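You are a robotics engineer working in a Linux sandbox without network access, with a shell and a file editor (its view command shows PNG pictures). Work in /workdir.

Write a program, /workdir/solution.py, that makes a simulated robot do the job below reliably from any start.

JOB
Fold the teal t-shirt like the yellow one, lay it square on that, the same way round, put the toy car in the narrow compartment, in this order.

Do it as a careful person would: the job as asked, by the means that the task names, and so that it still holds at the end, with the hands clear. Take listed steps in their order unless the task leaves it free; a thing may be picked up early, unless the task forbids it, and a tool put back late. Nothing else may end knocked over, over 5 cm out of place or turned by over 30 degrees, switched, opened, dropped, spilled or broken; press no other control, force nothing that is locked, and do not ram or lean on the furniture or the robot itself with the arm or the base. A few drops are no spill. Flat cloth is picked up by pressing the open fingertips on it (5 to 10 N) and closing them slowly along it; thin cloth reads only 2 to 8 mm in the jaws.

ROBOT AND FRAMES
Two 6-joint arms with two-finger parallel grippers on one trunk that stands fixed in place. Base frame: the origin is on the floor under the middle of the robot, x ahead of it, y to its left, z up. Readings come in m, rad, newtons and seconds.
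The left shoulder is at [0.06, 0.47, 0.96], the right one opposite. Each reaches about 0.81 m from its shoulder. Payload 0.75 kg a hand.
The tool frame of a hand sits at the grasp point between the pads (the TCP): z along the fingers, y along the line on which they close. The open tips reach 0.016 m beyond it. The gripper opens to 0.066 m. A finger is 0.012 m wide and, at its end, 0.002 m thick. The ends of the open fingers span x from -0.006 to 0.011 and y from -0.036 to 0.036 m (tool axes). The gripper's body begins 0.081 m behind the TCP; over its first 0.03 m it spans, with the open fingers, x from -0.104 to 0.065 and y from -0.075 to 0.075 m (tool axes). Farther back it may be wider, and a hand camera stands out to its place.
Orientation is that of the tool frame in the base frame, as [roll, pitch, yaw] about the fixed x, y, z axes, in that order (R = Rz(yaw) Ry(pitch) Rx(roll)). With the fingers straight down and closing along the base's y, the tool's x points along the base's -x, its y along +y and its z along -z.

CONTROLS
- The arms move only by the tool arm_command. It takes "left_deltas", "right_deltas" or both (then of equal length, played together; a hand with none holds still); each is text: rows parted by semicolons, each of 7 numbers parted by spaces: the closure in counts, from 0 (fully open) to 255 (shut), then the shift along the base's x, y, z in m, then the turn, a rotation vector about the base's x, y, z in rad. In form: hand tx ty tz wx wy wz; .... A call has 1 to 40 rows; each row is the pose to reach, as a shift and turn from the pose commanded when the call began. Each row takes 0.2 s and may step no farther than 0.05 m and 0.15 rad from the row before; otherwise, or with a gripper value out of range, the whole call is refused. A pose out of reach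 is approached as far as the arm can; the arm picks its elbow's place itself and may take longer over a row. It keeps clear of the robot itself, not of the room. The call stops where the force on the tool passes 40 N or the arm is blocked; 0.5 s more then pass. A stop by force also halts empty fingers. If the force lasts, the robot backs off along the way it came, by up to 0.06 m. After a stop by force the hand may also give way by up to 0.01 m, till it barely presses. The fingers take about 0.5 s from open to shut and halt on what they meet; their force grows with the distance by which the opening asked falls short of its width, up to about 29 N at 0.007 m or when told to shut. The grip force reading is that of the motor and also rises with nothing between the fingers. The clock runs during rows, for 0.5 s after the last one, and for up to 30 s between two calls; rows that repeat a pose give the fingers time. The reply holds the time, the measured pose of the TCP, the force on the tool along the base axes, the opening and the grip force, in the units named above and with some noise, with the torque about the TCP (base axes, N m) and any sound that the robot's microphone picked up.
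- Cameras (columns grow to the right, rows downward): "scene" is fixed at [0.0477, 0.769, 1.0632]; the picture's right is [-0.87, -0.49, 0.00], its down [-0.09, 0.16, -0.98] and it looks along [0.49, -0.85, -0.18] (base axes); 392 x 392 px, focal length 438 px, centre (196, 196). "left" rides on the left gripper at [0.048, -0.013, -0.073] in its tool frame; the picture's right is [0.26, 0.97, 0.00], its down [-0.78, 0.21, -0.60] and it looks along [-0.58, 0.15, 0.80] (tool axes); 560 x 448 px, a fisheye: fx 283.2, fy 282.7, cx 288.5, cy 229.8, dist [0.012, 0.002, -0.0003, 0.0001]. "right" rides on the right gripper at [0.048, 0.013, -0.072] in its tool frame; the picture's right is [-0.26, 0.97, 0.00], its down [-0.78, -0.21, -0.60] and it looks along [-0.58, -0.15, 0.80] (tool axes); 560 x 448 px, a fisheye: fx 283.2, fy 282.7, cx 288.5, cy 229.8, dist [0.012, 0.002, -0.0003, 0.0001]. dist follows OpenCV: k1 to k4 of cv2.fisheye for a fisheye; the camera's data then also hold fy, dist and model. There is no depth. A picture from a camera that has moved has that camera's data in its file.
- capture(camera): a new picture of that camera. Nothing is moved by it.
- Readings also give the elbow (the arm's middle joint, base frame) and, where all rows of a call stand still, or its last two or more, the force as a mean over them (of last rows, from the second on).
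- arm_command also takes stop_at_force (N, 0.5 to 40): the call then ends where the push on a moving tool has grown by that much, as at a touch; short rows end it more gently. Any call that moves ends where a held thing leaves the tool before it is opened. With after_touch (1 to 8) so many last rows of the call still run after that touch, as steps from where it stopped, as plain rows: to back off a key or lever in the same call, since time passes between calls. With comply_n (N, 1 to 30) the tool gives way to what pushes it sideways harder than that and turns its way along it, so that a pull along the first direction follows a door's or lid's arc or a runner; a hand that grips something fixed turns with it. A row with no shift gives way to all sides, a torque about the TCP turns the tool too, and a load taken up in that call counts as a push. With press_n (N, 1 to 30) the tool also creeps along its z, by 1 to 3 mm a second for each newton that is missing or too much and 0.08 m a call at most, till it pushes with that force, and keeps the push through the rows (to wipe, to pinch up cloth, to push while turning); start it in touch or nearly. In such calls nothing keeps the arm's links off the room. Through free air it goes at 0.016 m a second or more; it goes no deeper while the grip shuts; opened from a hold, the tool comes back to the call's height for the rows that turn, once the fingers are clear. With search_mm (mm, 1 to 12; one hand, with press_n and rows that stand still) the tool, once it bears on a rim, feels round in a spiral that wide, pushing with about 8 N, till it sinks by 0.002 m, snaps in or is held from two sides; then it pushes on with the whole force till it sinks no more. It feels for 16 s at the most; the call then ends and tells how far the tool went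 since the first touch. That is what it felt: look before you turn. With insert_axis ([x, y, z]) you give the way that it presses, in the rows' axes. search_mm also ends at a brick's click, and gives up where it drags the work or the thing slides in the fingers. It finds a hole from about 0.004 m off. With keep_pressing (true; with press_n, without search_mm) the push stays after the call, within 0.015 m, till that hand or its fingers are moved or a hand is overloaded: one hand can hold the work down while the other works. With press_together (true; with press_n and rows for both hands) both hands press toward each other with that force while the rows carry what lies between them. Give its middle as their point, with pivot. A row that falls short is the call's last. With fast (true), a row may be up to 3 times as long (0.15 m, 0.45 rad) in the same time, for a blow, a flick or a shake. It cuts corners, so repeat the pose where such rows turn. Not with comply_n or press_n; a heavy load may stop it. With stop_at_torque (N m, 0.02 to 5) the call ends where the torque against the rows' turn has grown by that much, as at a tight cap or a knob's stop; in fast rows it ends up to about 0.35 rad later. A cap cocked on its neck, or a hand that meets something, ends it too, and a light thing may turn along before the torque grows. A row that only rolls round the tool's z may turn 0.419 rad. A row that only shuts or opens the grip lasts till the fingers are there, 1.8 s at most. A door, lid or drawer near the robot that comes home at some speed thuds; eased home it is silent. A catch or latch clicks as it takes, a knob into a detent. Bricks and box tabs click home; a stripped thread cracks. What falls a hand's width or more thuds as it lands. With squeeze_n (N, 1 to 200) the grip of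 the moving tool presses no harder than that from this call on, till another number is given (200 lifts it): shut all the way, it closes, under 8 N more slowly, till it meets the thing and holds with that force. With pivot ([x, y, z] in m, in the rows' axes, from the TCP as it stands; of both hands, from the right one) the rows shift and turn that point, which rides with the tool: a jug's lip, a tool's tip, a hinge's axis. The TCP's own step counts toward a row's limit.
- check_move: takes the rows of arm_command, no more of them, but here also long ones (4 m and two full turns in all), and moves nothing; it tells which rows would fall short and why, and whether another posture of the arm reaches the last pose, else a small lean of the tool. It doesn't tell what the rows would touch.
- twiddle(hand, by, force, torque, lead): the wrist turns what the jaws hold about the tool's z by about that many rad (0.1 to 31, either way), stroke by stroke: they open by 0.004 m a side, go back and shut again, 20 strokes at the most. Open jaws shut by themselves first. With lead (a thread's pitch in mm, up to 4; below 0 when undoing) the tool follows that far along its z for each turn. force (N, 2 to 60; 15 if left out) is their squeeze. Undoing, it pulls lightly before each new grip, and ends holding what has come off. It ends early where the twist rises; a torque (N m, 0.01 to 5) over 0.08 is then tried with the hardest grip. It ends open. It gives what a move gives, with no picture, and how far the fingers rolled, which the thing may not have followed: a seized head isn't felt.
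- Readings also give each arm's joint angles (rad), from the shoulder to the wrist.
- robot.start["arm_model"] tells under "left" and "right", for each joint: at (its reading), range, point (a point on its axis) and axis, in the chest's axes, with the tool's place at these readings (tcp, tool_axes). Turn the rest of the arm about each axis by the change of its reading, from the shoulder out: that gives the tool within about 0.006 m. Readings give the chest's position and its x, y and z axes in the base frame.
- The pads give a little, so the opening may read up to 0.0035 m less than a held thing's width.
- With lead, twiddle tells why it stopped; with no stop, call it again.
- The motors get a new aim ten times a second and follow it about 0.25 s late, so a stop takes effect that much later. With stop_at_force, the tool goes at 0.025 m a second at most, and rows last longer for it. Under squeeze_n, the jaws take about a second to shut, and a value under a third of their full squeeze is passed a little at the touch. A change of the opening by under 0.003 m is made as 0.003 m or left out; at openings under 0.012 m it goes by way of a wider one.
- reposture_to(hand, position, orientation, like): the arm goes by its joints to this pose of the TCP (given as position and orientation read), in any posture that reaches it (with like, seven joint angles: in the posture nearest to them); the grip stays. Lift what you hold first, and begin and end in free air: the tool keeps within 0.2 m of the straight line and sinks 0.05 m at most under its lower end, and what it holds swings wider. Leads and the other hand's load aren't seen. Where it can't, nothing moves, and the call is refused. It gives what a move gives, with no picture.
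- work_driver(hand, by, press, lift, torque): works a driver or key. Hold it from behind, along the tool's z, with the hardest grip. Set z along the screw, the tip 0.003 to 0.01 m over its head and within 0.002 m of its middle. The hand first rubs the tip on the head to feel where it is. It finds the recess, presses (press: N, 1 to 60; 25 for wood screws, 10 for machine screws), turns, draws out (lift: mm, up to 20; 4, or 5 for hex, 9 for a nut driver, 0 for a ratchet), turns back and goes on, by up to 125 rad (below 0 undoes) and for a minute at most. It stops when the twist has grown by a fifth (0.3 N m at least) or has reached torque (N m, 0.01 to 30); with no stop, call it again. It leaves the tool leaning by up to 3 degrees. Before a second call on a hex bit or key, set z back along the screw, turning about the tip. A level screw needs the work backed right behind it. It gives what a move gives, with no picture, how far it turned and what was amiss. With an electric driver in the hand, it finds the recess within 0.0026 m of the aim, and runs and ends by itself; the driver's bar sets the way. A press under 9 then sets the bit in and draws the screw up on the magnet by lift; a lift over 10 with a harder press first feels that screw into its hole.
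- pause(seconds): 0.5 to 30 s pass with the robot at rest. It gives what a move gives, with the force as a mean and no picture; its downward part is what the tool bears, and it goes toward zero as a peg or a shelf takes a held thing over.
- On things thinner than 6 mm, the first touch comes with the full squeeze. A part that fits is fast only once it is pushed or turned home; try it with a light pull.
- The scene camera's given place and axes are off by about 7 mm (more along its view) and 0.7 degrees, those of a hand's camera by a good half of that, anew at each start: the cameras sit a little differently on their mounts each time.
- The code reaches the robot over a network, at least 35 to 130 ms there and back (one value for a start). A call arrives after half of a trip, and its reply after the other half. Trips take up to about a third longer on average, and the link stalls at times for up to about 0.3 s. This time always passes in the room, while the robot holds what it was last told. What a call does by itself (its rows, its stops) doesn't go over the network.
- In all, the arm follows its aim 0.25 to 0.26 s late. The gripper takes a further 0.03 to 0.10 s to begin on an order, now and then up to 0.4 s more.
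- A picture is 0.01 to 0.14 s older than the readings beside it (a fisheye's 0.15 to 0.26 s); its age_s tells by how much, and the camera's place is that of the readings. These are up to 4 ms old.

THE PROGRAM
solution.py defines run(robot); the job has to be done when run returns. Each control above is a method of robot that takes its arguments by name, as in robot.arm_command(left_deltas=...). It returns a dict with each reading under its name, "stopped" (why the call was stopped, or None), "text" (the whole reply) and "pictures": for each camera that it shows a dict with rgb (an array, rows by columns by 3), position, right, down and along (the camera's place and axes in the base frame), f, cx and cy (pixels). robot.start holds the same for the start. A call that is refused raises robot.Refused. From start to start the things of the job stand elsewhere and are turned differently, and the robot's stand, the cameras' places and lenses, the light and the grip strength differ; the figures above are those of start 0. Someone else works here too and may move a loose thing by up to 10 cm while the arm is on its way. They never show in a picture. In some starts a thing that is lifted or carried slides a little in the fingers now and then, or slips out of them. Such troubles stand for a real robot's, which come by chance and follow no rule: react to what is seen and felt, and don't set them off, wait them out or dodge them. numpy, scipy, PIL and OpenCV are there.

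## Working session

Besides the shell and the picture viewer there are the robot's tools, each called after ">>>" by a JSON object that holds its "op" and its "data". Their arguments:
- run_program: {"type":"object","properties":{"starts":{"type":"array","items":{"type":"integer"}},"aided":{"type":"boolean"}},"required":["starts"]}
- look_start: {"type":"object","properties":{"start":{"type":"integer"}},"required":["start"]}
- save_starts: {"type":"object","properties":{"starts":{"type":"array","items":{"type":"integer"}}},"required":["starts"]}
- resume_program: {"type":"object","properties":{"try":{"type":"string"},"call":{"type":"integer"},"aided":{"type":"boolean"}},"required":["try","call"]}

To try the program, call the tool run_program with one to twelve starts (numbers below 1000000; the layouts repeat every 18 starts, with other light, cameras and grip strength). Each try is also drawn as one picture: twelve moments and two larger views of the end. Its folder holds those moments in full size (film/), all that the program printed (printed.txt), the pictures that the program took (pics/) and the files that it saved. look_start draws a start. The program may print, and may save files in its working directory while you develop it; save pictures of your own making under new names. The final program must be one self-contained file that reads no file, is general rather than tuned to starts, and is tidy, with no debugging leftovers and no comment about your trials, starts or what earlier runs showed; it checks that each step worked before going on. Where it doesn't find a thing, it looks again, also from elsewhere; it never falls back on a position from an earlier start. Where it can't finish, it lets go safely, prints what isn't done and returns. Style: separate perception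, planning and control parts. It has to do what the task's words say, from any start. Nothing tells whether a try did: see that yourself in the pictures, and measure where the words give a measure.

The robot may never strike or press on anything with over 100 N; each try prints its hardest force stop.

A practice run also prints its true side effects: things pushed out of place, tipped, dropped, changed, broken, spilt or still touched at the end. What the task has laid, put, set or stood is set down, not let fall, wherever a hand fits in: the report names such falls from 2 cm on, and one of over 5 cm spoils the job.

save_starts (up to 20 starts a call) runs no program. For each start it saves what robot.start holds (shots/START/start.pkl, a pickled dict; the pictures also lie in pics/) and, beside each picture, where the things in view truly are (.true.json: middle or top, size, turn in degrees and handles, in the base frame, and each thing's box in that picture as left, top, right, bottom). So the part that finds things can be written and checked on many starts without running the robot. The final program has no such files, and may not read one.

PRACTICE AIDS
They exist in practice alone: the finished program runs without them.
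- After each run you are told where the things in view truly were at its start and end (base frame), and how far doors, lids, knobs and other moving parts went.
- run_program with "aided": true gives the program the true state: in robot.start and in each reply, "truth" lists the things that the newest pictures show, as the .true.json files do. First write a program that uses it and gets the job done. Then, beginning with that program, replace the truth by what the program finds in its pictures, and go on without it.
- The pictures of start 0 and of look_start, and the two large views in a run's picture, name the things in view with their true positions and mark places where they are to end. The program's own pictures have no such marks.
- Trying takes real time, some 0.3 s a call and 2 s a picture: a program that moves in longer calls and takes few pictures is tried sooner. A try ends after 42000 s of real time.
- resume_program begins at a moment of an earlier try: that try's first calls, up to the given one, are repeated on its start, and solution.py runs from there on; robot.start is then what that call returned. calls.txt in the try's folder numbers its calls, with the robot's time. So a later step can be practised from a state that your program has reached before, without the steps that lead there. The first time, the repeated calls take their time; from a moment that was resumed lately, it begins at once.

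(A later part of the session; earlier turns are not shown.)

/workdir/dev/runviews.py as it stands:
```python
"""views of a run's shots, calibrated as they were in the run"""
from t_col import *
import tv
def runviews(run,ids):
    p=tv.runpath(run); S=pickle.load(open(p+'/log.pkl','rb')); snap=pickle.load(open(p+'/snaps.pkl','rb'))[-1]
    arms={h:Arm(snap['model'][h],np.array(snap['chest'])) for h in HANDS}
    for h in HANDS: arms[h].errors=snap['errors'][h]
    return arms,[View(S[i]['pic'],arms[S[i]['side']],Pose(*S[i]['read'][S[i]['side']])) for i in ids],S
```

>>> {"op": "run_program", "data": {"starts": [135,136,137,138,139,140,141,142,143,144,145,146], "aided": true}}

```text
start 135: the program ran to its end; ended at 354 s after 198 calls; force stops 1, the hardest at 40 N; side effects: none; picture: runs/071_start135/film.png
truly, at the start (base frame, m): teal t-shirt middle [0.551, 0.259, 0.762], its own corners (two of the hem, then the upper outer ends) [[0.465, 0.259, 0.742], [0.539, 0.175, 0.741], [0.599, 0.184, 0.741], [0.456, 0.332, 0.741]], the middle of its top edge [0.612, 0.251, 0.742], 25% lying open; toy car middle [0.353, -0.347, 0.759], turned -115.0 degrees; narrow compartment top [0.503, -0.328, 0.77], turned -66.0 degrees; pink gift box middle [0.614, -0.278, 0.774], turned -66.0 degrees
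truly, at the end (base frame, m): teal t-shirt middle [0.379, 0.166, 0.767], its own corners (two of the hem, then the upper outer ends) [[0.378, 0.163, 0.773], [0.489, 0.126, 0.753], [0.378, 0.138, 0.757], [0.341, 0.201, 0.765]], the middle of its top edge [0.424, 0.145, 0.771], 22% lying open; toy car middle [0.34, -0.07, 0.759], turned 179.0 degrees; narrow compartment top [0.282, -0.274, 0.77], turned -70.0 degrees; pink gift box middle [0.397, -0.232, 0.774], turned -70.0 degrees; folded yellow t-shirt middle [0.428, -0.219, 0.774], turned -70.0 degrees; folded white t-shirt middle [0.427, -0.216, 0.754], turned -70.0 degrees; small glue bottle middle [0.435, -0.57, 0.793], turned -90.0 degrees; spare roller sleeve middle [0.513, -0.545, 0.77], turned 90.0 degrees; round paste brush middle [0.346, -0.604, 0.757], turned 0.0 degrees
Trouble in lay_on_pile: an arm is held up: stopped in row 40 (left hand): the force on the tool passed its limit at 40 N (the readings are from after the stop); the commanded pose is now the measured one
The shirt is folded anew: its front is not on top
halted

start 136: the program ran to its end; ended at 393 s after 218 calls; force stops 0; side effects: none; picture: runs/071_start136/film.png
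truly, at the start (base frame, m): teal t-shirt middle [0.591, 0.444, 0.762], its own corners (two of the hem, then the upper outer ends) [[0.507, 0.466, 0.742], [0.558, 0.366, 0.741], [0.618, 0.36, 0.741], [0.517, 0.539, 0.741]], the middle of its top edge [0.648, 0.422, 0.742], 25% lying open; toy car middle [0.399, -0.311, 0.759], turned 84.0 degrees; narrow compartment top [0.515, -0.22, 0.77], turned -82.0 degrees; pink gift box middle [0.635, -0.203, 0.774], turned -82.0 degrees; small glue bottle middle [0.485, -0.42, 0.793], turned -90.0 degrees; folded yellow t-shirt middle [0.668, -0.198, 0.774], turned -82.0 degrees; folded white t-shirt middle [0.668, -0.196, 0.754], turned -82.0 degrees; round paste brush middle [0.396, -0.454, 0.757], turned 0.0 degrees; spare roller sleeve middle [0.563, -0.395, 0.77], turned 90.0 degrees
truly, at the end (base frame, m): teal t-shirt middle [0.428, -0.213, 0.803], its own corners (two of the hem, then the upper outer ends) [[0.482, -0.154, 0.794], [0.491, -0.233, 0.795], [0.446, -0.185, 0.81], [0.406, -0.201, 0.801]], the middle of its top edge [0.516, -0.17, 0.786], 27% lying open; toy car middle [0.373, -0.019, 0.759], turned 90.0 degrees; narrow compartment top [0.279, -0.255, 0.77], turned -75.0 degrees; folded yellow t-shirt middle [0.43, -0.214, 0.774], turned -75.0 degrees; pink gift box middle [0.397, -0.224, 0.774], turned -75.0 degrees; folded white t-shirt middle [0.429, -0.211, 0.754], turned -75.0 degrees; small glue bottle middle [0.485, -0.42, 0.793], turned -90.0 degrees; round paste brush middle [0.396, -0.454, 0.757], turned 0.0 degrees; spare roller sleeve middle [0.563, -0.395, 0.77], turned 90.0 degrees; small glue bottle middle [0.485, -0.492, 0.793], turned -70.0 degrees; spare roller sleeve middle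 [0.563, -0.458, 0.77], turned 90.0 degrees
halted

start 137: the program ran to its end; ended at 306 s after 173 calls; force stops 1, the hardest at 40 N; side effects: none; picture: runs/071_start137/film.png
truly, at the start (base frame, m): teal t-shirt middle [0.569, 0.298, 0.762], its own corners (two of the hem, then the upper outer ends) [[0.482, 0.307, 0.742], [0.547, 0.216, 0.741], [0.608, 0.219, 0.741], [0.481, 0.381, 0.741]], the middle of its top edge [0.628, 0.284, 0.742], 25% lying open; toy car middle [0.445, -0.375, 0.759], turned -73.0 degrees; narrow compartment top [0.612, -0.264, 0.77], turned -116.0 degrees
truly, at the end (base frame, m): teal t-shirt middle [0.489, 0.127, 0.755], its own corners (two of the hem, then the upper outer ends) [[0.551, 0.175, 0.749], [0.546, 0.108, 0.746], [0.509, 0.152, 0.759], [0.487, 0.159, 0.757]], the middle of its top edge [0.594, 0.126, 0.747], 31% lying open; toy car middle [0.443, -0.429, 0.759], turned 178.0 degrees; narrow compartment top [0.314, -0.259, 0.77], turned -70.0 degrees; pink gift box middle [0.429, -0.218, 0.774], turned -70.0 degrees; folded yellow t-shirt middle [0.46, -0.206, 0.774], turned -70.0 degrees; folded white t-shirt middle [0.46, -0.203, 0.754], turned -70.0 degrees
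Trouble in lay_on_pile: an arm is held up: stopped in row 8 (right hand): the force on the tool passed its limit at 40 N (the readings are from after the stop); the commanded pose is now the measured one
The shirt is folded anew: it is not of the yellow one's size
halted

start 138: the program ran to its end; ended at 649 s after 391 calls; force stops 0; side effects: none; picture: runs/071_start138/film.png
truly, at the start (base frame, m): teal t-shirt middle [0.448, 0.273, 0.762], its own corners (two of the hem, then the upper outer ends) [[0.371, 0.313, 0.742], [0.399, 0.204, 0.741], [0.456, 0.185, 0.741], [0.397, 0.382, 0.741]], the middle of its top edge [0.499, 0.238, 0.742], 25% lying open; toy car middle [0.289, -0.329, 0.759], turned -179.0 degrees; narrow compartment top [0.509, -0.204, 0.77], turned -87.0 degrees; pink gift box middle [0.63, -0.196, 0.774], turned -87.0 degrees; folded yellow t-shirt middle [0.663, -0.193, 0.774], turned -87.0 degrees; folded white t-shirt middle [0.663, -0.192, 0.754], turned -87.0 degrees
truly, at the end (base frame, m): teal t-shirt middle [0.389, 0.18, 0.751], its own corners (two of the hem, then the upper outer ends) [[0.462, 0.223, 0.746], [0.308, 0.347, 0.766], [0.575, 0.268, 0.742], [0.238, 0.024, 0.744]], the middle of its top edge [0.458, 0.062, 0.742], 62% lying open; toy car middle [0.289, -0.329, 0.759], turned -179.0 degrees; narrow compartment top [0.508, -0.233, 0.77], turned -86.0 degrees; small glue bottle middle [0.385, -0.52, 0.793], turned -90.0 degrees; spare roller sleeve middle [0.463, -0.495, 0.77], turned 90.0 degrees; pink gift box middle [0.63, -0.225, 0.774], turned -86.0 degrees; spare roller sleeve middle [0.463, -0.558, 0.77], turned 90.0 degrees; round paste brush middle [0.296, -0.554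, 0.757], turned 0.0 degrees; small glue bottle middle [0.385, -0.592, 0.793], turned -70.0 degrees; folded yellow t-shirt middle [0.664, -0.221, 0.774], turned -86.0 degrees; folded white t-shirt middle [0.665, -0.22, 0.754], turned -86.0 degrees
Trouble in fold_across: an arm is held up: right hand out of reach, approached as far as the arm can: row 1 (row 1: joint 6 at its end (1 is at the shoulder); short by 0.013 m and 0.017 rad)
Trouble in fold_across: an arm is held up: right hand out of reach, approached as far as the arm can: row 1 (row 1: joint 6 at its end (1 is at the shoulder); short by 0.01 m and 0.017 rad)
Trouble in fold_across: an arm is held up: right hand out of reach, approached as far as the arm can: row 1 (row 1: joint 6 at its end (1 is at the shoulder); short by 0.014 m and 0.017 rad)
The shirt is folded anew: it cannot be taken as it lies
Trouble in spread: the shirt has not come to lie open
Trouble in spread: the shirt has not come to lie open
Trouble in spread: the shirt has not come to lie open
halted

start 139: the program ran to its end; ended at 463 s after 291 calls; force stops 2, the hardest at 40 N; side effects: none; picture: runs/071_start139/film.png
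truly, at the start (base frame, m): teal t-shirt middle [0.523, 0.363, 0.762], its own corners (two of the hem, then the upper outer ends) [[0.437, 0.374, 0.742], [0.5, 0.282, 0.741], [0.56, 0.283, 0.741], [0.437, 0.448, 0.741]], the middle of its top edge [0.582, 0.347, 0.742], 26% lying open; toy car middle [0.447, -0.27, 0.759], turned 84.0 degrees; narrow compartment top [0.599, -0.178, 0.77], turned -117.0 degrees
truly, at the end (base frame, m): teal t-shirt middle [0.424, -0.229, 0.801], its own corners (two of the hem, then the upper outer ends) [[0.48, -0.181, 0.795], [0.472, -0.226, 0.79], [0.439, -0.202, 0.79], [0.393, -0.197, 0.799]], the middle of its top edge [0.523, -0.194, 0.786], 30% lying open; toy car middle [0.499, -0.41, 0.759], turned 0.0 degrees; narrow compartment top [0.287, -0.266, 0.77], turned -77.0 degrees; folded yellow t-shirt middle [0.436, -0.23, 0.774], turned -77.0 degrees; pink gift box middle [0.406, -0.239, 0.774], turned -77.0 degrees; folded white t-shirt middle [0.436, -0.228, 0.754], turned -77.0 degrees; small glue bottle middle [0.485, -0.52, 0.793], turned -90.0 degrees; spare roller sleeve middle [0.563, -0.495, 0.77], turned 90.0 degrees; round paste brush middle [0.396, -0.554, 0.757], turned 0.0 degrees
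Trouble in fold_across: an arm is held up: stopped in row 5 (right hand): the force on the tool passed its limit at 40 N (the readings are from after the stop); the commanded pose is now the measured one
Trouble in lay_on_pile: the thing was not caught by its body
Trouble in lay_on_pile: an arm is held up: stopped in row 5 (left hand): the force on the tool passed its limit at 40 N (the readings are from after the stop); the commanded pose is now the measured one
halted

start 140: the program ran to its end; ended at 640 s after 382 calls; force stops 0; side effects: none; picture: runs/071_start140/film.png
truly, at the start (base frame, m): teal t-shirt middle [0.465, 0.269, 0.762], its own corners (two of the hem, then the upper outer ends) [[0.381, 0.292, 0.742], [0.432, 0.192, 0.741], [0.492, 0.185, 0.741], [0.391, 0.365, 0.741]], the middle of its top edge [0.522, 0.247, 0.742], 25% lying open; toy car middle [0.348, -0.358, 0.759], turned -56.0 degrees; narrow compartment top [0.505, -0.282, 0.77], turned -99.0 degrees; pink gift box middle [0.625, -0.301, 0.774], turned -99.0 degrees
truly, at the end (base frame, m): teal t-shirt middle [0.357, 0.195, 0.751], its own corners (two of the hem, then the upper outer ends) [[0.448, 0.053, 0.742], [0.33, 0.019, 0.745], [0.281, 0.121, 0.741], [0.452, 0.332, 0.743]], the middle of its top edge [0.271, 0.328, 0.744], 56% lying open; toy car middle [0.348, -0.358, 0.759], turned -56.0 degrees; narrow compartment top [0.505, -0.282, 0.77], turned -99.0 degrees; small glue bottle middle [0.385, -0.52, 0.793], turned -90.0 degrees; spare roller sleeve middle [0.463, -0.495, 0.77], turned 90.0 degrees; pink gift box middle [0.625, -0.301, 0.774], turned -99.0 degrees; spare roller sleeve middle [0.463, -0.558, 0.77], turned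 90.0 degrees; round paste brush middle [0.296, -0.554, 0.757], turned 0.0 degrees; small glue bottle middle [0.385, -0.592, 0.793], turned -70.0 degrees; folded yellow t-shirt middle [0.657, -0.306, 0.774], turned -99.0 degrees; folded white t-shirt middle [0.656, -0.307, 0.754], turned -99.0 degrees
Trouble in fold_across: an arm is held up: right hand out of reach, approached as far as the arm can: row 1 (row 1: joint 6 at its end (1 is at the shoulder); short by 0.011 m and 0.035 rad)
Trouble in fold_across: an arm is held up: right hand out of reach, approached as far as the arm can: row 1 (row 1: joint 6 at its end (1 is at the shoulder); short by 0.009 m and 0.035 rad)
Trouble in fold_across: an arm is held up: right hand out of reach, approached as far as the arm can: row 1 (row 1: joint 6 at its end (1 is at the shoulder); short by 0.014 m and 0.017 rad)
The shirt is folded anew: it cannot be taken as it lies
Trouble in fold_across: an arm is held up: right hand out of reach, approached as far as the arm can: row 1 (row 1: joint 6 at its end (1 is at the shoulder); short by 0.01 m and 0.017 rad)
Trouble in fold_across: an arm is held up: right hand out of reach, approached as far as the arm can: row 1 (row 1: joint 6 at its end (1 is at the shoulder); short by 0.009 m and 0.017 rad)
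Trouble in fold_across: an arm is held up: right hand out of reach, approached as far as the arm can: row 1 (row 1: joint 6 at its end (1 is at the shoulder); short by 0.012 m and 0.017 rad)
The shirt is folded anew: it cannot be taken as it lies
Trouble in spread: the shirt has not come to lie open
halted

start 141: the program ran to its end; ended at 371 s after 207 calls; force stops 0; side effects: none; picture: runs/071_start141/film.png
truly, at the start (base frame, m): teal t-shirt middle [0.411, 0.293, 0.762], its own corners (two of the hem, then the upper outer ends) [[0.327, 0.271, 0.742], [0.42, 0.21, 0.741], [0.475, 0.234, 0.741], [0.299, 0.34, 0.741]], the middle of its top edge [0.471, 0.302, 0.742], 26% lying open; toy car middle [0.338, -0.162, 0.759], turned -149.0 degrees; narrow compartment top [0.496, -0.21, 0.77], turned -106.0 degrees; pink gift box middle [0.613, -0.245, 0.774], turned -106.0 degrees; folded yellow t-shirt middle [0.645, -0.253, 0.774], turned -106.0 degrees; folded white t-shirt middle [0.642, -0.254, 0.754], turned -106.0 degrees
truly, at the end (base frame, m): teal t-shirt middle [0.427, -0.229, 0.804], its own corners (two of the hem, then the upper outer ends) [[0.479, -0.195, 0.799], [0.48, -0.211, 0.795], [0.425, -0.193, 0.804], [0.403, -0.201, 0.794]], the middle of its top edge [0.525, -0.198, 0.788], 27% lying open; toy car middle [0.32, -0.085, 0.759], turned -149.0 degrees; narrow compartment top [0.285, -0.276, 0.77], turned -71.0 degrees; folded yellow t-shirt middle [0.432, -0.225, 0.774], turned -71.0 degrees; pink gift box middle [0.4, -0.237, 0.774], turned -71.0 degrees; folded white t-shirt middle [0.431, -0.222, 0.754], turned -71.0 degrees; small glue bottle middle [0.385, -0.52, 0.793], turned -90.0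 degrees; spare roller sleeve middle [0.463, -0.495, 0.77], turned 90.0 degrees; round paste brush middle [0.296, -0.554, 0.757], turned 0.0 degrees; spare roller sleeve middle [0.463, -0.558, 0.77], turned 90.0 degrees; small glue bottle middle [0.385, -0.592, 0.793], turned -70.0 degrees
halted

start 142: the program ran to its end; ended at 441 s after 255 calls; force stops 0; side effects: none; picture: runs/071_start142/film.png
truly, at the start (base frame, m): teal t-shirt middle [0.464, 0.357, 0.762], its own corners (two of the hem, then the upper outer ends) [[0.38, 0.38, 0.742], [0.43, 0.28, 0.741], [0.49, 0.273, 0.741], [0.391, 0.453, 0.741]], the middle of its top edge [0.521, 0.334, 0.742], 26% lying open; toy car middle [0.401, -0.311, 0.759], turned 64.0 degrees; narrow compartment top [0.312, -0.104, 0.77], turned -90.0 degrees; pink gift box middle [0.434, -0.104, 0.774], turned -90.0 degrees; folded yellow t-shirt middle [0.467, -0.103, 0.774], turned -90.0 degrees; folded white t-shirt middle [0.467, -0.104, 0.754], turned -90.0 degrees; spare roller sleeve middle [0.463, -0.395, 0.77], turned 90.0 degrees; small glue bottle middle [0.385, -0.42, 0.793], turned -90.0 degrees
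truly, at the end (base frame, m): teal t-shirt middle [0.43, -0.207, 0.803], its own corners (two of the hem, then the upper outer ends) [[0.489, -0.17, 0.794], [0.488, -0.209, 0.79], [0.434, -0.168, 0.804], [0.409, -0.189, 0.801]], the middle of its top edge [0.529, -0.185, 0.786], 27% lying open; toy car middle [0.301, 0.067, 0.759], turned 90.0 degrees; narrow compartment top [0.287, -0.241, 0.77], turned -79.0 degrees; folded yellow t-shirt middle [0.438, -0.212, 0.774], turned -79.0 degrees; pink gift box middle [0.407, -0.218, 0.774], turned -79.0 degrees; folded white t-shirt middle [0.438, -0.209, 0.754], turned -79.0 degrees; small glue bottle middle [0.385, -0.42, 0.793], turned -90.0 degrees; spare roller sleeve middle [0.463, -0.395, 0.77], turned 90.0 degrees; spare roller sleeve middle [0.463, -0.458, 0.77], turned 90.0 degrees; small glue bottle middle [0.385, -0.492, 0.793], turned -70.0 degrees; round paste brush middle [0.296, -0.454, 0.757], turned 0.0 degrees
Trouble in spread: the thing was not caught by its body
halted

start 143: the program ran to its end; ended at 378 s after 210 calls; force stops 0; side effects: none; picture: runs/071_start143/film.png
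truly, at the start (base frame, m): teal t-shirt middle [0.487, 0.161, 0.762], its own corners (two of the hem, then the upper outer ends) [[0.4, 0.156, 0.742], [0.48, 0.077, 0.741], [0.539, 0.09, 0.741], [0.387, 0.228, 0.741]], the middle of its top edge [0.548, 0.158, 0.742], 25% lying open; toy car middle [0.381, -0.346, 0.759], turned -87.0 degrees; narrow compartment top [0.488, -0.366, 0.77], turned -83.0 degrees; pink gift box middle [0.609, -0.352, 0.774], turned -83.0 degrees
truly, at the end (base frame, m): teal t-shirt middle [0.417, -0.22, 0.804], its own corners (two of the hem, then the upper outer ends) [[0.46, -0.16, 0.795], [0.471, -0.212, 0.791], [0.411, -0.201, 0.811], [0.402, -0.203, 0.795]], the middle of its top edge [0.501, -0.173, 0.786], 28% lying open; toy car middle [0.353, -0.486, 0.759], turned 179.0 degrees; narrow compartment top [0.281, -0.28, 0.77], turned -69.0 degrees; folded yellow t-shirt middle [0.426, -0.224, 0.774], turned -69.0 degrees; pink gift box middle [0.396, -0.237, 0.774], turned -69.0 degrees; folded white t-shirt middle [0.425, -0.221, 0.754], turned -69.0 degrees
halted

start 144: the program ran to its end; ended at 365 s after 197 calls; force stops 0; side effects: none; picture: runs/071_start144/film.png
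truly, at the start (base frame, m): teal t-shirt middle [0.573, 0.34, 0.762], its own corners (two of the hem, then the upper outer ends) [[0.488, 0.322, 0.742], [0.578, 0.256, 0.741], [0.635, 0.278, 0.741], [0.464, 0.392, 0.741]], the middle of its top edge [0.634, 0.346, 0.742], 26% lying open; toy car middle [0.475, -0.253, 0.759], turned 115.0 degrees; narrow compartment top [0.601, -0.318, 0.77], turned -82.0 degrees
truly, at the end (base frame, m): teal t-shirt middle [0.472, 0.128, 0.755], its own corners (two of the hem, then the upper outer ends) [[0.532, 0.149, 0.751], [0.528, 0.119, 0.746], [0.493, 0.143, 0.745], [0.45, 0.154, 0.749]], the middle of its top edge [0.579, 0.132, 0.742], 32% lying open; toy car middle [0.384, -0.024, 0.759], turned 90.0 degrees; narrow compartment top [0.279, -0.288, 0.77], turned -72.0 degrees; pink gift box middle [0.395, -0.25, 0.774], turned -72.0 degrees; folded yellow t-shirt middle [0.426, -0.239, 0.774], turned -72.0 degrees; folded white t-shirt middle [0.425, -0.237, 0.754], turned -72.0 degrees; small glue bottle middle [0.485, -0.52, 0.793], turned -90.0 degrees; round paste brush middle [0.396, -0.554, 0.757], turned 0.0 degrees; spare roller sleeve middle [0.563, -0.495, 0.77], turned 90.0 degrees
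Trouble in lay_on_pile: the left arm does not reach [ 0.44 -0.18  0.81]
The shirt is folded anew: its front is not on top
halted

start 145: the program ran to its end; ended at 392 s after 210 calls; force stops 1, the hardest at 40 N; side effects: none; picture: runs/071_start145/film.png
truly, at the start (base frame, m): teal t-shirt middle [0.519, 0.275, 0.762], its own corners (two of the hem, then the upper outer ends) [[0.433, 0.266, 0.742], [0.516, 0.191, 0.741], [0.574, 0.207, 0.741], [0.415, 0.337, 0.741]], the middle of its top edge [0.58, 0.275, 0.742], 26% lying open; toy car middle [0.458, -0.415, 0.759], turned 60.0 degrees; narrow compartment top [0.62, -0.337, 0.77], turned -63.0 degrees
truly, at the end (base frame, m): teal t-shirt middle [0.435, -0.221, 0.801], its own corners (two of the hem, then the upper outer ends) [[0.482, -0.172, 0.791], [0.495, -0.23, 0.797], [0.438, -0.192, 0.807], [0.425, -0.21, 0.791]], the middle of its top edge [0.523, -0.177, 0.784], 28% lying open; toy car middle [0.446, -0.458, 0.759], turned 65.0 degrees; narrow compartment top [0.29, -0.278, 0.77], turned -71.0 degrees; folded yellow t-shirt middle [0.436, -0.227, 0.774], turned -71.0 degrees; pink gift box middle [0.405, -0.239, 0.774], turned -71.0 degrees; folded white t-shirt middle [0.435, -0.224, 0.754], turned -71.0 degrees; small glue bottle middle [0.485, -0.52, 0.793], turned -90.0 degrees; round paste brush middle [0.396, -0.554, 0.757], turned 0.0 degrees; spare roller sleeve middle [0.563, -0.495, 0.77], turned 90.0 degrees
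Trouble in fold_across: an arm is held up: stopped in row 5 (right hand): the force on the tool passed its limit at 40 N (the readings are from after the stop); the commanded pose is now the measured one
halted

start 146: the program ran to its end; ended at 329 s after 181 calls; force stops 0; side effects: none; picture: runs/071_start146/film.png
truly, at the start (base frame, m): teal t-shirt middle [0.472, 0.385, 0.762], its own corners (two of the hem, then the upper outer ends) [[0.386, 0.389, 0.742], [0.456, 0.302, 0.741], [0.516, 0.308, 0.741], [0.38, 0.463, 0.741]], the middle of its top edge [0.533, 0.375, 0.742], 25% lying open; toy car middle [0.421, -0.144, 0.759], turned -91.0 degrees; narrow compartment top [0.505, -0.285, 0.77], turned -92.0 degrees; pink gift box middle [0.627, -0.289, 0.774], turned -92.0 degrees; folded yellow t-shirt middle [0.659, -0.289, 0.774], turned -92.0 degrees
truly, at the end (base frame, m): teal t-shirt middle [0.42, -0.23, 0.802], its own corners (two of the hem, then the upper outer ends) [[0.468, -0.204, 0.795], [0.477, -0.23, 0.799], [0.411, -0.219, 0.792], [0.401, -0.184, 0.807]], the middle of its top edge [0.519, -0.203, 0.785], 31% lying open; toy car middle [0.351, -0.08, 0.759], turned -120.0 degrees; narrow compartment top [0.275, -0.29, 0.77], turned -70.0 degrees; pink gift box middle [0.39, -0.248, 0.774], turned -70.0 degrees; folded yellow t-shirt middle [0.421, -0.236, 0.774], turned -70.0 degrees; folded white t-shirt middle [0.42, -0.233, 0.754], turned -70.0 degrees; small glue bottle middle [0.435, -0.47, 0.793], turned -90.0 degrees; round paste brush middle [0.346, -0.504, 0.757], turned 0.0 degrees; spare roller sleeve middle [0.513, -0.445, 0.77], turned 90.0 degrees; small glue bottle middle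 [0.435, -0.542, 0.793], turned -70.0 degrees
The shirt is folded anew: it is not of the yellow one's size
halted
```

```bash
cd /workdir/runs; for s in 135 137 139 144 145 146; do echo "=== $s"; awk '/STEP fold_across/{p=1} p' 071_start$s/log.txt | grep -E -B5 -A2 "STOP|does not reach|folded anew" | grep -v -E "shot|find_(car|pile|box|comp)|views_of|make_room" | cut -c1-200 | head -34; done
```

```text
=== 135
  #178 t=315.3 (1762s) move left tip=[0.5076 0.1699 0.764 ] e=[ 6.2  7.4 -1.3] eR=[ 0.3 -0.1  1.1] w=0.0597 m=0.47 F=[-12.3, 10.9, 10.7]
  #178 t=315.3 (1762s) move right tip=[0.5093 0.105  0.7603] e=[ 2.3 -3.5 -3.1] eR=[-0.3  0.1 -0.6] w=0.0597 m=0.01 F=[-17.4, -25.4, 7.5]
  #179 t=317.4 (1814s) _logged_scoop left tip=[0.4962 0.1778 0.7492] e=[-1.8 -4.   0.9] eR=[-0.6  0.8  0.2] w=0.0073 m=0.44 F=[7.6, -7.2, -2.5]
  #179 t=317.4 (1814s) _logged_scoop right tip=[0.4965 0.0927 0.7467] e=[-1.4  1.9  0.2] eR=[ 0.1 -0.2 -0.2] w=0.0076 m=0.06 F=[11.7, 15.8, -1.7]
NOTE SCOOP {'left': (0.0073, [0.496, 0.178, 0.749]), 'right': (0.0076, [0.497, 0.093, 0.747])}
NOTE STOP 326.4 stopped in row 40 (left hand): the force on the tool passed its limit at 40 N (the readings are from after the stop); the commanded pose is now the measured one
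  #180 t=326.4 (2084s) move left tip=[ 0.397  -0.1839  0.8387] e=[0. 0. 0.] eR=[0. 0. 0.] w=0.0065 m=0.07 F=[4.7, -8.9, 1.0]
  #180 t=326.4 (2084s) move right tip=[ 0.4206 -0.2587  0.8417] e=[0. 0. 0.] eR=[0. 0. 0.] w=0.0076 m=0.14 F=[2.7, 4.3, -0.4]
NOTE PRINT Trouble in lay_on_pile: an arm is held up: stopped in row 40 (left hand): the force on the tool passed its limit at 40 N (the readings are from after the stop); the commanded pose is now th
  #181 t=328.0 (2129s) _logged_set right tip=[ 0.4217 -0.2601  0.8408] e=[ 1.1 -1.4 -0.9] eR=[-0.3 -0.3 -0. ] w=0.0405 m=0.68 F=[9.8, 2.0, -1.6]
  #182 t=329.4 (2163s) move right tip=[ 0.4244 -0.2609  0.9445] e=[ 3.8 -2.2  2.8] eR=[-0.2 -0.4 -0.2] w=0.0405 m=0.72 F=[-2.3, 0.5, -8.3]
NOTE STOP 334.6 left hand out of reach, approached as far as the arm can: row 12 (row 12: the arm is stretched; short by 0.003 m and 0.052 rad)
  #185 t=339.3 (2342s) move left tip=[0.3726 0.1704 0.7835] e=[ 2.8  1.6 13.5] eR=[-1.2 -0.8 -0.6] w=0.0062 m=0.19 F=[2.4, -3.3, 5.2]
  #186 t=340.5 (2356s) _logged_set left tip=[0.3714 0.1716 0.7798] e=[1.6 2.9 9.8] eR=[-0.9 -0.5 -0.6] w=0.0402 m=0.67 F=[-1.5, 0.8, 4.5]
--
NOTE packet_fault show failed too many indices for array: array is 0-dimensional, but 1 were indexed
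NOTE PRINT The shirt is folded anew: its front is not on top
NOTE STEP spread after call 198 t=353.7 real=2387
NOTE PRINT halted
=== 137
NOTE box_for_laying c=[ 0.425 -0.22 ] yaw=20 size=[0.308 0.212]
  #158 t=285.6 (1670s) scoop left tip=[0.512  0.2237 0.7915] e=[-2.1 -1.5 -1.1] eR=[ 0.2 -0.1 -0.1] w=0.0598 m=0.54 F=[-9.3, 3.1, 5.3]
  #158 t=285.6 (1670s) scoop right tip=[0.5121 0.0364 0.7867] e=[-2.8  1.1 -5.8] eR=[-0.5  0.6  0.2] w=0.0595 m=0.04 F=[-11.5, -8.7, 7.3]
  #159 t=287.5 (1684s) move left tip=[0.5148 0.2211 0.7631] e=[ 0.9 -0.1  2.4] eR=[-0.3  0.   0.2] w=0.0595 m=0.46 F=[-17.0, 6.6, 13.9]
  #159 t=287.5 (1684s) move right tip=[0.514  0.0409 0.7622] e=[-0.9  1.7  1.7] eR=[ 0.1 -0.2  0.2] w=0.0595 m=0.01 F=[-11.4, -7.9, 14.1]
NOTE STOP 289.7 stopped in row 8 (right hand): the force on the tool passed its limit at 40 N (the readings are from after the stop); the commanded pose is now the measured one
  #160 t=289.7 (1707s) move left tip=[0.5158 0.1805 0.7636] e=[0. 0. 0.] eR=[0. 0. 0.] w=0.0595 m=0.44 F=[10.1, -6.1, -2.8]
  #160 t=289.7 (1707s) move right tip=[0.5181 0.085  0.761 ] e=[0. 0. 0.] eR=[0. 0. 0.] w=0.0592 m=0.01 F=[12.3, 14.6, -0.9]
--
NOTE packet_fault it is not of the yellow one's size size=[0.194 0.205] star=[-0.021 -0.021] out=0.013 creases=0
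NOTE PRINT The shirt is folded anew: it is not of the yellow one's size
NOTE STEP spread after call 173 t=306.0 real=1765
NOTE PRINT halted
=== 139
  #130 t=226.7 (1292s) scoop left tip=[0.4438 0.2428 0.7859] e=[ 1.8 -0.4 -1.1] eR=[ 0.3  0.1 -0.2] w=0.0444 m=0.33 F=[-9.7, 1.2, 5.2]
  #130 t=226.7 (1292s) scoop right tip=[0.4067 0.0886 0.7821] e=[-2.1 -0.5 -4.9] eR=[-0.6  0.4  0.1] w=0.0453 m=0.26 F=[-8.1, -10.1, 7.8]
  #131 t=228.5 (1299s) move left tip=[0.4423 0.2404 0.7571] e=[1.2 1.2 2.1] eR=[-0.1  0.   0. ] w=0.044 m=0.48 F=[-11.3, 6.5, 13.2]
  #131 t=228.5 (1299s) move right tip=[0.4091 0.0946 0.7622] e=[-0.6  1.6  7.2] eR=[0.8 0.1 0.1] w=0.0451 m=0.25 F=[-10.6, -16.4, 16.6]
NOTE STOP 230.1 stopped in row 5 (right hand): the force on the tool passed its limit at 40 N (the readings are from after the stop); the commanded pose is now the measured one
  #132 t=230.1 (1317s) move left tip=[0.4387 0.2254 0.7578] e=[0. 0. 0.] eR=[0. 0. 0.] w=0.0444 m=0.48 F=[-6.6, -0.5, 0.7]
  #132 t=230.1 (1317s) move right tip=[0.415  0.1099 0.7621] e=[0. 0. 0.] eR=[0. 0. 0.] w=0.0447 m=0.18 F=[9.8, 12.2, -3.8]
--
  #245 t=401.9 (1878s) _logged_scoop left tip=[0.5072 0.1719 0.7464] e=[-2.5 -5.1 -0.3] eR=[-0.4  0.3 -0.4] w=0.0077 m=0.42 F=[8.9, -8.0, -2.1]
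  #245 t=401.9 (1878s) _logged_scoop right tip=[0.511  0.0899 0.7543] e=[-2.5  3.8  1.1] eR=[ 0.3 -0.1  0. ] w=0.0081 m=0.10 F=[16.2, 19.1, -1.9]
NOTE SCOOP {'left': (0.0077, [0.507, 0.172, 0.746]), 'right': (0.0081, [0.511, 0.09, 0.754])}
  #247 t=412.3 (2175s) move left tip=[ 0.4455 -0.1772  0.8022] e=[-5.7 -3.  -3.8] eR=[ 0.3  0.1 -0.5] w=0.0073 m=0.02 F=[3.0, -6.1, 5.0]
  #247 t=412.3 (2175s) move right tip=[ 0.4691 -0.2546  0.8044] e=[-2.7  5.3 -1.6] eR=[-0.   0.2  0.2] w=0.0077 m=0.10 F=[2.6, 3.5, 4.4]
NOTE STOP 414.1 stopped in row 5 (left hand): the force on the tool passed its limit at 40 N (the readings are from after the stop); the commanded pose is now the measured one
  #248 t=414.1 (2219s) lay_on_pile left tip=[ 0.455  -0.1911  0.877 ] e=[0. 0. 0.] eR=[0. 0. 0.] w=0.0304 m=-0.05 F=[2.5, -3.5, 0.7]
  #248 t=414.1 (2219s) lay_on_pile right tip=[ 0.4732 -0.2514  0.8076] e=[0. 0. 0.] eR=[0. 0. 0.] w=0.0297 m=0.57 F=[2.3, -0.8, -0.8]
=== 144
  #171 t=332.1 (1875s) move left tip=[0.5128 0.1596 0.7646] e=[ 5.2  7.9 -0.7] eR=[-0.1  0.2  1.2] w=0.0598 m=0.45 F=[-10.7, 8.3, 6.9]
  #171 t=332.1 (1875s) move right tip=[0.5159 0.0946 0.7676] e=[ 3.4 -3.1 -0.4] eR=[-0.2 -0.3 -0.4] w=0.0598 m=0.01 F=[-13.5, -17.3, 7.0]
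  #172 t=334.1 (1928s) _logged_scoop left tip=[0.5026 0.1654 0.749 ] e=[-1.9 -5.7  0.8] eR=[-0.5  0.3 -0.1] w=0.0086 m=0.42 F=[12.6, -10.2, -3.9]
  #172 t=334.1 (1928s) _logged_scoop right tip=[0.5013 0.0832 0.7532] e=[-2.   3.   2.1] eR=[ 0.3 -0.2  0. ] w=0.0086 m=0.05 F=[10.4, 13.2, -2.2]
NOTE SCOOP {'left': (0.0086, [0.503, 0.165, 0.749]), 'right': (0.0086, [0.501, 0.083, 0.753])}
NOTE PRINT Trouble in lay_on_pile: the left arm does not reach [ 0.44 -0.18  0.81]
  #173 t=335.2 (1958s) _logged_set right tip=[0.5028 0.0839 0.7599] e=[-0.4  3.8  8.8] eR=[ 0.8 -0.3 -0.3] w=0.0389 m=0.05 F=[8.8, 9.5, -3.5]
  #174 t=336.7 (1998s) move right tip=[0.5058 0.0783 0.8416] e=[ 2.6 -1.9 -9.5] eR=[-0.6  0.6 -0.4] w=0.0396 m=0.09 F=[2.9, 4.4, -7.7]
--
NOTE packet_fault show failed too many indices for array: array is 0-dimensional, but 1 were indexed
NOTE PRINT The shirt is folded anew: its front is not on top
NOTE STEP spread after call 197 t=364.9 real=2087
NOTE PRINT halted
=== 145
  #104 t=209.0 (1408s) scoop left tip=[0.4442 0.2451 0.7848] e=[ 0.1  0.9 -2.2] eR=[ 0.2  0.2 -0.1] w=0.0454 m=0.32 F=[-10.7, 2.9, 5.5]
  #104 t=209.0 (1408s) scoop right tip=[0.4074 0.0972 0.7825] e=[-1.8 -0.6 -4.4] eR=[-0.3  0.2 -0.2] w=0.045 m=0.17 F=[-7.5, -9.8, 7.9]
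  #105 t=210.8 (1409s) move left tip=[0.4434 0.241  0.7566] e=[0.3 0.6 1.6] eR=[0.4 0.  0.2] w=0.0448 m=0.47 F=[-11.0, 6.2, 12.9]
  #105 t=210.8 (1409s) move right tip=[0.4109 0.1031 0.7603] e=[0.7 1.4 5.4] eR=[ 0.4 -0.  -0.3] w=0.0448 m=0.15 F=[-8.6, -16.3, 16.4]
NOTE STOP 212.5 stopped in row 5 (right hand): the force on the tool passed its limit at 40 N (the readings are from after the stop); the commanded pose is now the measured one
  #106 t=212.5 (1421s) move left tip=[0.4402 0.2251 0.7572] e=[0. 0. 0.] eR=[0. 0. 0.] w=0.0454 m=0.47 F=[-6.9, 0.9, 2.5]
  #106 t=212.5 (1421s) move right tip=[0.415  0.1172 0.7604] e=[0. 0. 0.] eR=[0. 0. 0.] w=0.0446 m=0.16 F=[8.1, 9.3, -3.1]
=== 146
NOTE packet_fault it is not of the yellow one's size size=[0.18  0.206] star=[-0.015 -0.013] out=0.006 creases=0
NOTE PRINT The shirt is folded anew: it is not of the yellow one's size
NOTE STEP spread after call 181 t=329.2 real=2239
NOTE PRINT halted
```

```bash
cd /workdir/dev && ALL=1 python3 t_ba.py 071 | cut -c1-230; grep -E "SCOOP|packet_fault" ../runs/071*/log.txt | cut -c12-170
```

```text
071_136 size [189 186] star [-22  -1] w 6.5 8.4 | size [189 186] turn   2 mid [12 -1] star [-13  -1] pile moved [-0  4] | true mid [-6 -2]>[4 5] neck [88 13]>[100  24] y [6 3]
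071_141 size [192 183] star [-22 -10] w 7.0 8.2 | size [187 183] turn   5 mid [ 7 -5] star [-12 -11] pile moved [-0  0] | true mid [-11  -4]>[-2 -2] neck [93 -5]>[101  -4] y [4 0]
071_142 size [196 176] star [-23  -5] w 6.6 8.3 | size [194 180] turn  -2 mid [10  8] star [-14   2] pile moved [0 3] | true mid [-9  0]>[-0  2] neck [82  6]>[101   6] y [ 7 -4]
071_143 size [194 192] star [-15 -10] w 6.9 7.1 | size [190 202] turn   0 mid [10  2] star [-6 -4] pile moved [-0 -0] | true mid [-11   3]>[-3 10] neck [92 14]>[92 25] y [4 3]
071_145 size [192 187] star [-21  -3] w 7.2 8.0 | size [186 185] turn   4 mid [13  3] star [-9  1] pile moved [-1  0] | true mid [-4  5]>[9 7] neck [90 18]>[106  21] y [8 1]
071_146 size [194 194] star [-20 -14] w 7.2 7.6 | size [183 210] turn  -1 mid [11  9] star [-6 -3] pile moved [0 0] | true mid [-6 -3]>[7 7] neck [97 -2]>[110  -1] y [6 1]
_start135/log.txt:NOTE SCOOP {'left': (0.0043, [0.391, 0.213, 0.749]), 'right': (0.0051, [0.374, 0.115, 0.746])}
_start135/log.txt:NOTE packet_fault None size=[0.2   0.187] star=[-0.012 -0.008] out=0.003 creases=125
_start135/log.txt:NOTE packet_fault None size=[0.2   0.188] star=[-0.012 -0.008] out=0.003 creases=126
_start135/log.txt:NOTE SCOOP {'left': (0.0073, [0.496, 0.178, 0.749]), 'right': (0.0076, [0.497, 0.093, 0.747])}
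_start135/log.txt:NOTE packet_fault show failed too many indices for array: array is 0-dimensional, but 1 were indexed
_start136/log.txt:NOTE SCOOP {'left': (0.0037, [0.442, 0.223, 0.748]), 'right': (0.0043, [0.422, 0.118, 0.748])}
_start136/log.txt:NOTE packet_fault None size=[0.189 0.186] star=[-0.023 -0.002] out=0.002 creases=0
_start136/log.txt:NOTE packet_fault None size=[0.189 0.186] star=[-0.022 -0.001] out=0.002 creases=2
_start136/log.txt:NOTE SCOOP {'left': (0.0065, [0.495, 0.171, 0.751]), 'right': (0.0084, [0.495, 0.085, 0.749])}
_start136/log.txt:NOTE packet_fault None size=[0.185 0.183] star=[-0.025  0.001] out=0.001 creases=0
_start137/log.txt:NOTE SCOOP {'left': (0.0042, [0.454, 0.224, 0.746]), 'right': (0.0049, [0.433, 0.115, 0.745])}
_start137/log.txt:NOTE packet_fault None size=[0.194 0.192] star=[-0.02  -0.019] out=0.007 creases=0
_start137/log.txt:NOTE packet_fault None size=[0.194 0.192] star=[-0.02 -0.02] out=0.007 creases=0
_start137/log.txt:NOTE SCOOP {'left': (0.0595, [0.516, 0.181, 0.764]), 'right': (0.0592, [0.518, 0.085, 0.761])}
_start137/log.txt:NOTE packet_fault it is not of the yellow one's size size=[0.194 0.205] star=[-0.021 -0.021] out=0.013 creases=0
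_start138/log.txt:NOTE SCOOP {'left': (0.0445, [0.344, 0.239, 0.764]), 'right': (0.0452, [0.305, 0.096, 0.777])}
_start138/log.txt:NOTE SCOOP {'left': (0.0445, [0.346, 0.239, 0.768]), 'right': (0.0448, [0.301, 0.094, 0.776])}
_start138/log.txt:NOTE SCOOP {'left': (0.0445, [0.343, 0.239, 0.764]), 'right': (0.0448, [0.305, 0.097, 0.777])}
_start139/log.txt:NOTE SCOOP {'left': (0.0444, [0.439, 0.225, 0.758]), 'right': (0.0447, [0.415, 0.11, 0.762])}
_start139/log.txt:NOTE SCOOP {'left': (0.0042, [0.436, 0.217, 0.747]), 'right': (0.0042, [0.413, 0.113, 0.751])}
_start139/log.txt:NOTE packet_fault None size=[0.204 0.2  ] star=[-0.019 -0.012] out=0.009 creases=131
_start139/log.txt:NOTE packet_fault None size=[0.202 0.202] star=[-0.017 -0.013] out=0.008 creases=161
_start139/log.txt:NOTE packet_fault None size=[0.203 0.201] star=[-0.018 -0.013] out=0.008 creases=161
_start139/log.txt:NOTE SCOOP {'left': (0.0077, [0.507, 0.172, 0.746]), 'right': (0.0081, [0.511, 0.09, 0.754])}
_start139/log.txt:NOTE packet_fault None size=[0.199 0.195] star=[-0.021 -0.006] out=0.005 creases=24
_start140/log.txt:NOTE SCOOP {'left': (0.0449, [0.344, 0.232, 0.771]), 'right': (0.0449, [0.304, 0.088, 0.787])}
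_start140/log.txt:NOTE SCOOP {'left': (0.0449, [0.343, 0.232, 0.77]), 'right': (0.0449, [0.305, 0.087, 0.785])}
_start140/log.txt:NOTE SCOOP {'left': (0.0449, [0.343, 0.233, 0.77]), 'right': (0.0449, [0.303, 0.089, 0.789])}
_start140/log.txt:NOTE SCOOP {'left': (0.0445, [0.356, 0.243, 0.768]), 'right': (0.0445, [0.312, 0.095, 0.78])}
_start140/log.txt:NOTE SCOOP {'left': (0.0445, [0.355, 0.242, 0.768]), 'right': (0.0445, [0.312, 0.096, 0.779])}
_start140/log.txt:NOTE SCOOP {'left': (0.0445, [0.355, 0.243, 0.769]), 'right': (0.0445, [0.312, 0.096, 0.783])}
_start141/log.txt:NOTE SCOOP {'left': (0.0034, [0.346, 0.204, 0.746]), 'right': (0.0042, [0.324, 0.102, 0.745])}
_start141/log.txt:NOTE packet_fault None size=[0.185 0.184] star=[-0.017 -0.011] out=0.003 creases=0
_start141/log.txt:NOTE packet_fault None size=[0.192 0.183] star=[-0.022 -0.01 ] out=0.005 creases=0
_start141/log.txt:NOTE SCOOP {'left': (0.007, [0.497, 0.167, 0.75]), 'right': (0.0082, [0.496, 0.086, 0.75])}
_start141/log.txt:NOTE packet_fault None size=[0.185 0.179] star=[-0.023 -0.004] out=0.002 creases=0
_start142/log.txt:NOTE SCOOP {'left': (0.0044, [0.34, 0.209, 0.746]), 'right': (0.0046, [0.321, 0.112, 0.744])}
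_start142/log.txt:NOTE packet_fault None size=[0.202 0.175] star=[-0.022 -0.004] out=0.003 creases=0
_start142/log.txt:NOTE packet_fault None size=[0.196 0.176] star=[-0.023 -0.005] out=0.003 creases=1
_start142/log.txt:NOTE SCOOP {'left': (0.0066, [0.501, 0.17, 0.747]), 'right': (0.0083, [0.509, 0.086, 0.751])}
_start142/log.txt:NOTE packet_fault None size=[0.192 0.177] star=[-0.023 -0.008] out=0.003 creases=0
_start143/log.txt:NOTE SCOOP {'left': (0.0046, [0.407, 0.216, 0.749]), 'right': (0.0048, [0.384, 0.112, 0.75])}
_start143/log.txt:NOTE packet_fault None size=[0.193 0.192] star=[-0.014 -0.01 ] out=0.003 creases=16
_start143/log.txt:NOTE packet_fault None size=[0.194 0.192] star=[-0.015 -0.01 ] out=0.004 creases=16
_start143/log.txt:NOTE packet_fault None size=[0.194 0.192] star=[-0.015 -0.01 ] out=0.004 creases=7
_start143/log.txt:NOTE SCOOP {'left': (0.0069, [0.501, 0.167, 0.749]), 'right': (0.0071, [0.502, 0.083, 0.753])}
_start143/log.txt:NOTE packet_fault None size=[0.187 0.199] star=[-0.016 -0.007] out=0.005 creases=0
_start144/log.txt:NOTE SCOOP {'left': (0.004, [0.441, 0.216, 0.746]), 'right': (0.0043, [0.418, 0.104, 0.749])}
_start144/log.txt:NOTE packet_fault None size=[0.199 0.194] star=[-0.018 -0.007] out=0.003 creases=7
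_start144/log.txt:NOTE packet_fault None size=[0.198 0.194] star=[-0.018 -0.007] out=0.003 creases=0
_start144/log.txt:NOTE SCOOP {'left': (0.0086, [0.503, 0.165, 0.749]), 'right': (0.0086, [0.501, 0.083, 0.753])}
_start144/log.txt:NOTE packet_fault show failed too many indices for array: array is 0-dimensional, but 1 were indexed
_start145/log.txt:NOTE SCOOP {'left': (0.0454, [0.44, 0.225, 0.757]), 'right': (0.0446, [0.415, 0.117, 0.76])}
_start145/log.txt:NOTE SCOOP {'left': (0.004, [0.439, 0.219, 0.745]), 'right': (0.0036, [0.415, 0.121, 0.748])}
_start145/log.txt:NOTE packet_fault None size=[0.19  0.187] star=[-0.022 -0.003] out=0.001 creases=0
_start145/log.txt:NOTE packet_fault None size=[0.192 0.187] star=[-0.021 -0.003] out=0.001 creases=0
_start145/log.txt:NOTE SCOOP {'left': (0.0072, [0.496, 0.168, 0.747]), 'right': (0.008, [0.494, 0.084, 0.753])}
_start145/log.txt:NOTE packet_fault None size=[0.183 0.182] star=[-0.021 -0.001] out=0.001 creases=0
_start146/log.txt:NOTE SCOOP {'left': (0.0042, [0.392, 0.215, 0.748]), 'right': (0.0049, [0.371, 0.103, 0.747])}
_start146/log.txt:NOTE packet_fault None size=[0.195 0.192] star=[-0.02  -0.014] out=0.003 creases=9
_start146/log.txt:NOTE packet_fault None size=[0.194 0.194] star=[-0.02  -0.014] out=0.004 creases=40
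_start146/log.txt:NOTE SCOOP {'left': (0.0072, [0.494, 0.164, 0.749]), 'right': (0.0076, [0.496, 0.081, 0.751])}
_start146/log.txt:NOTE packet_fault it is not of the yellow one's size size=[0.18  0.206] star=[-0.015 -0.013] out=0.006 creases=0
```

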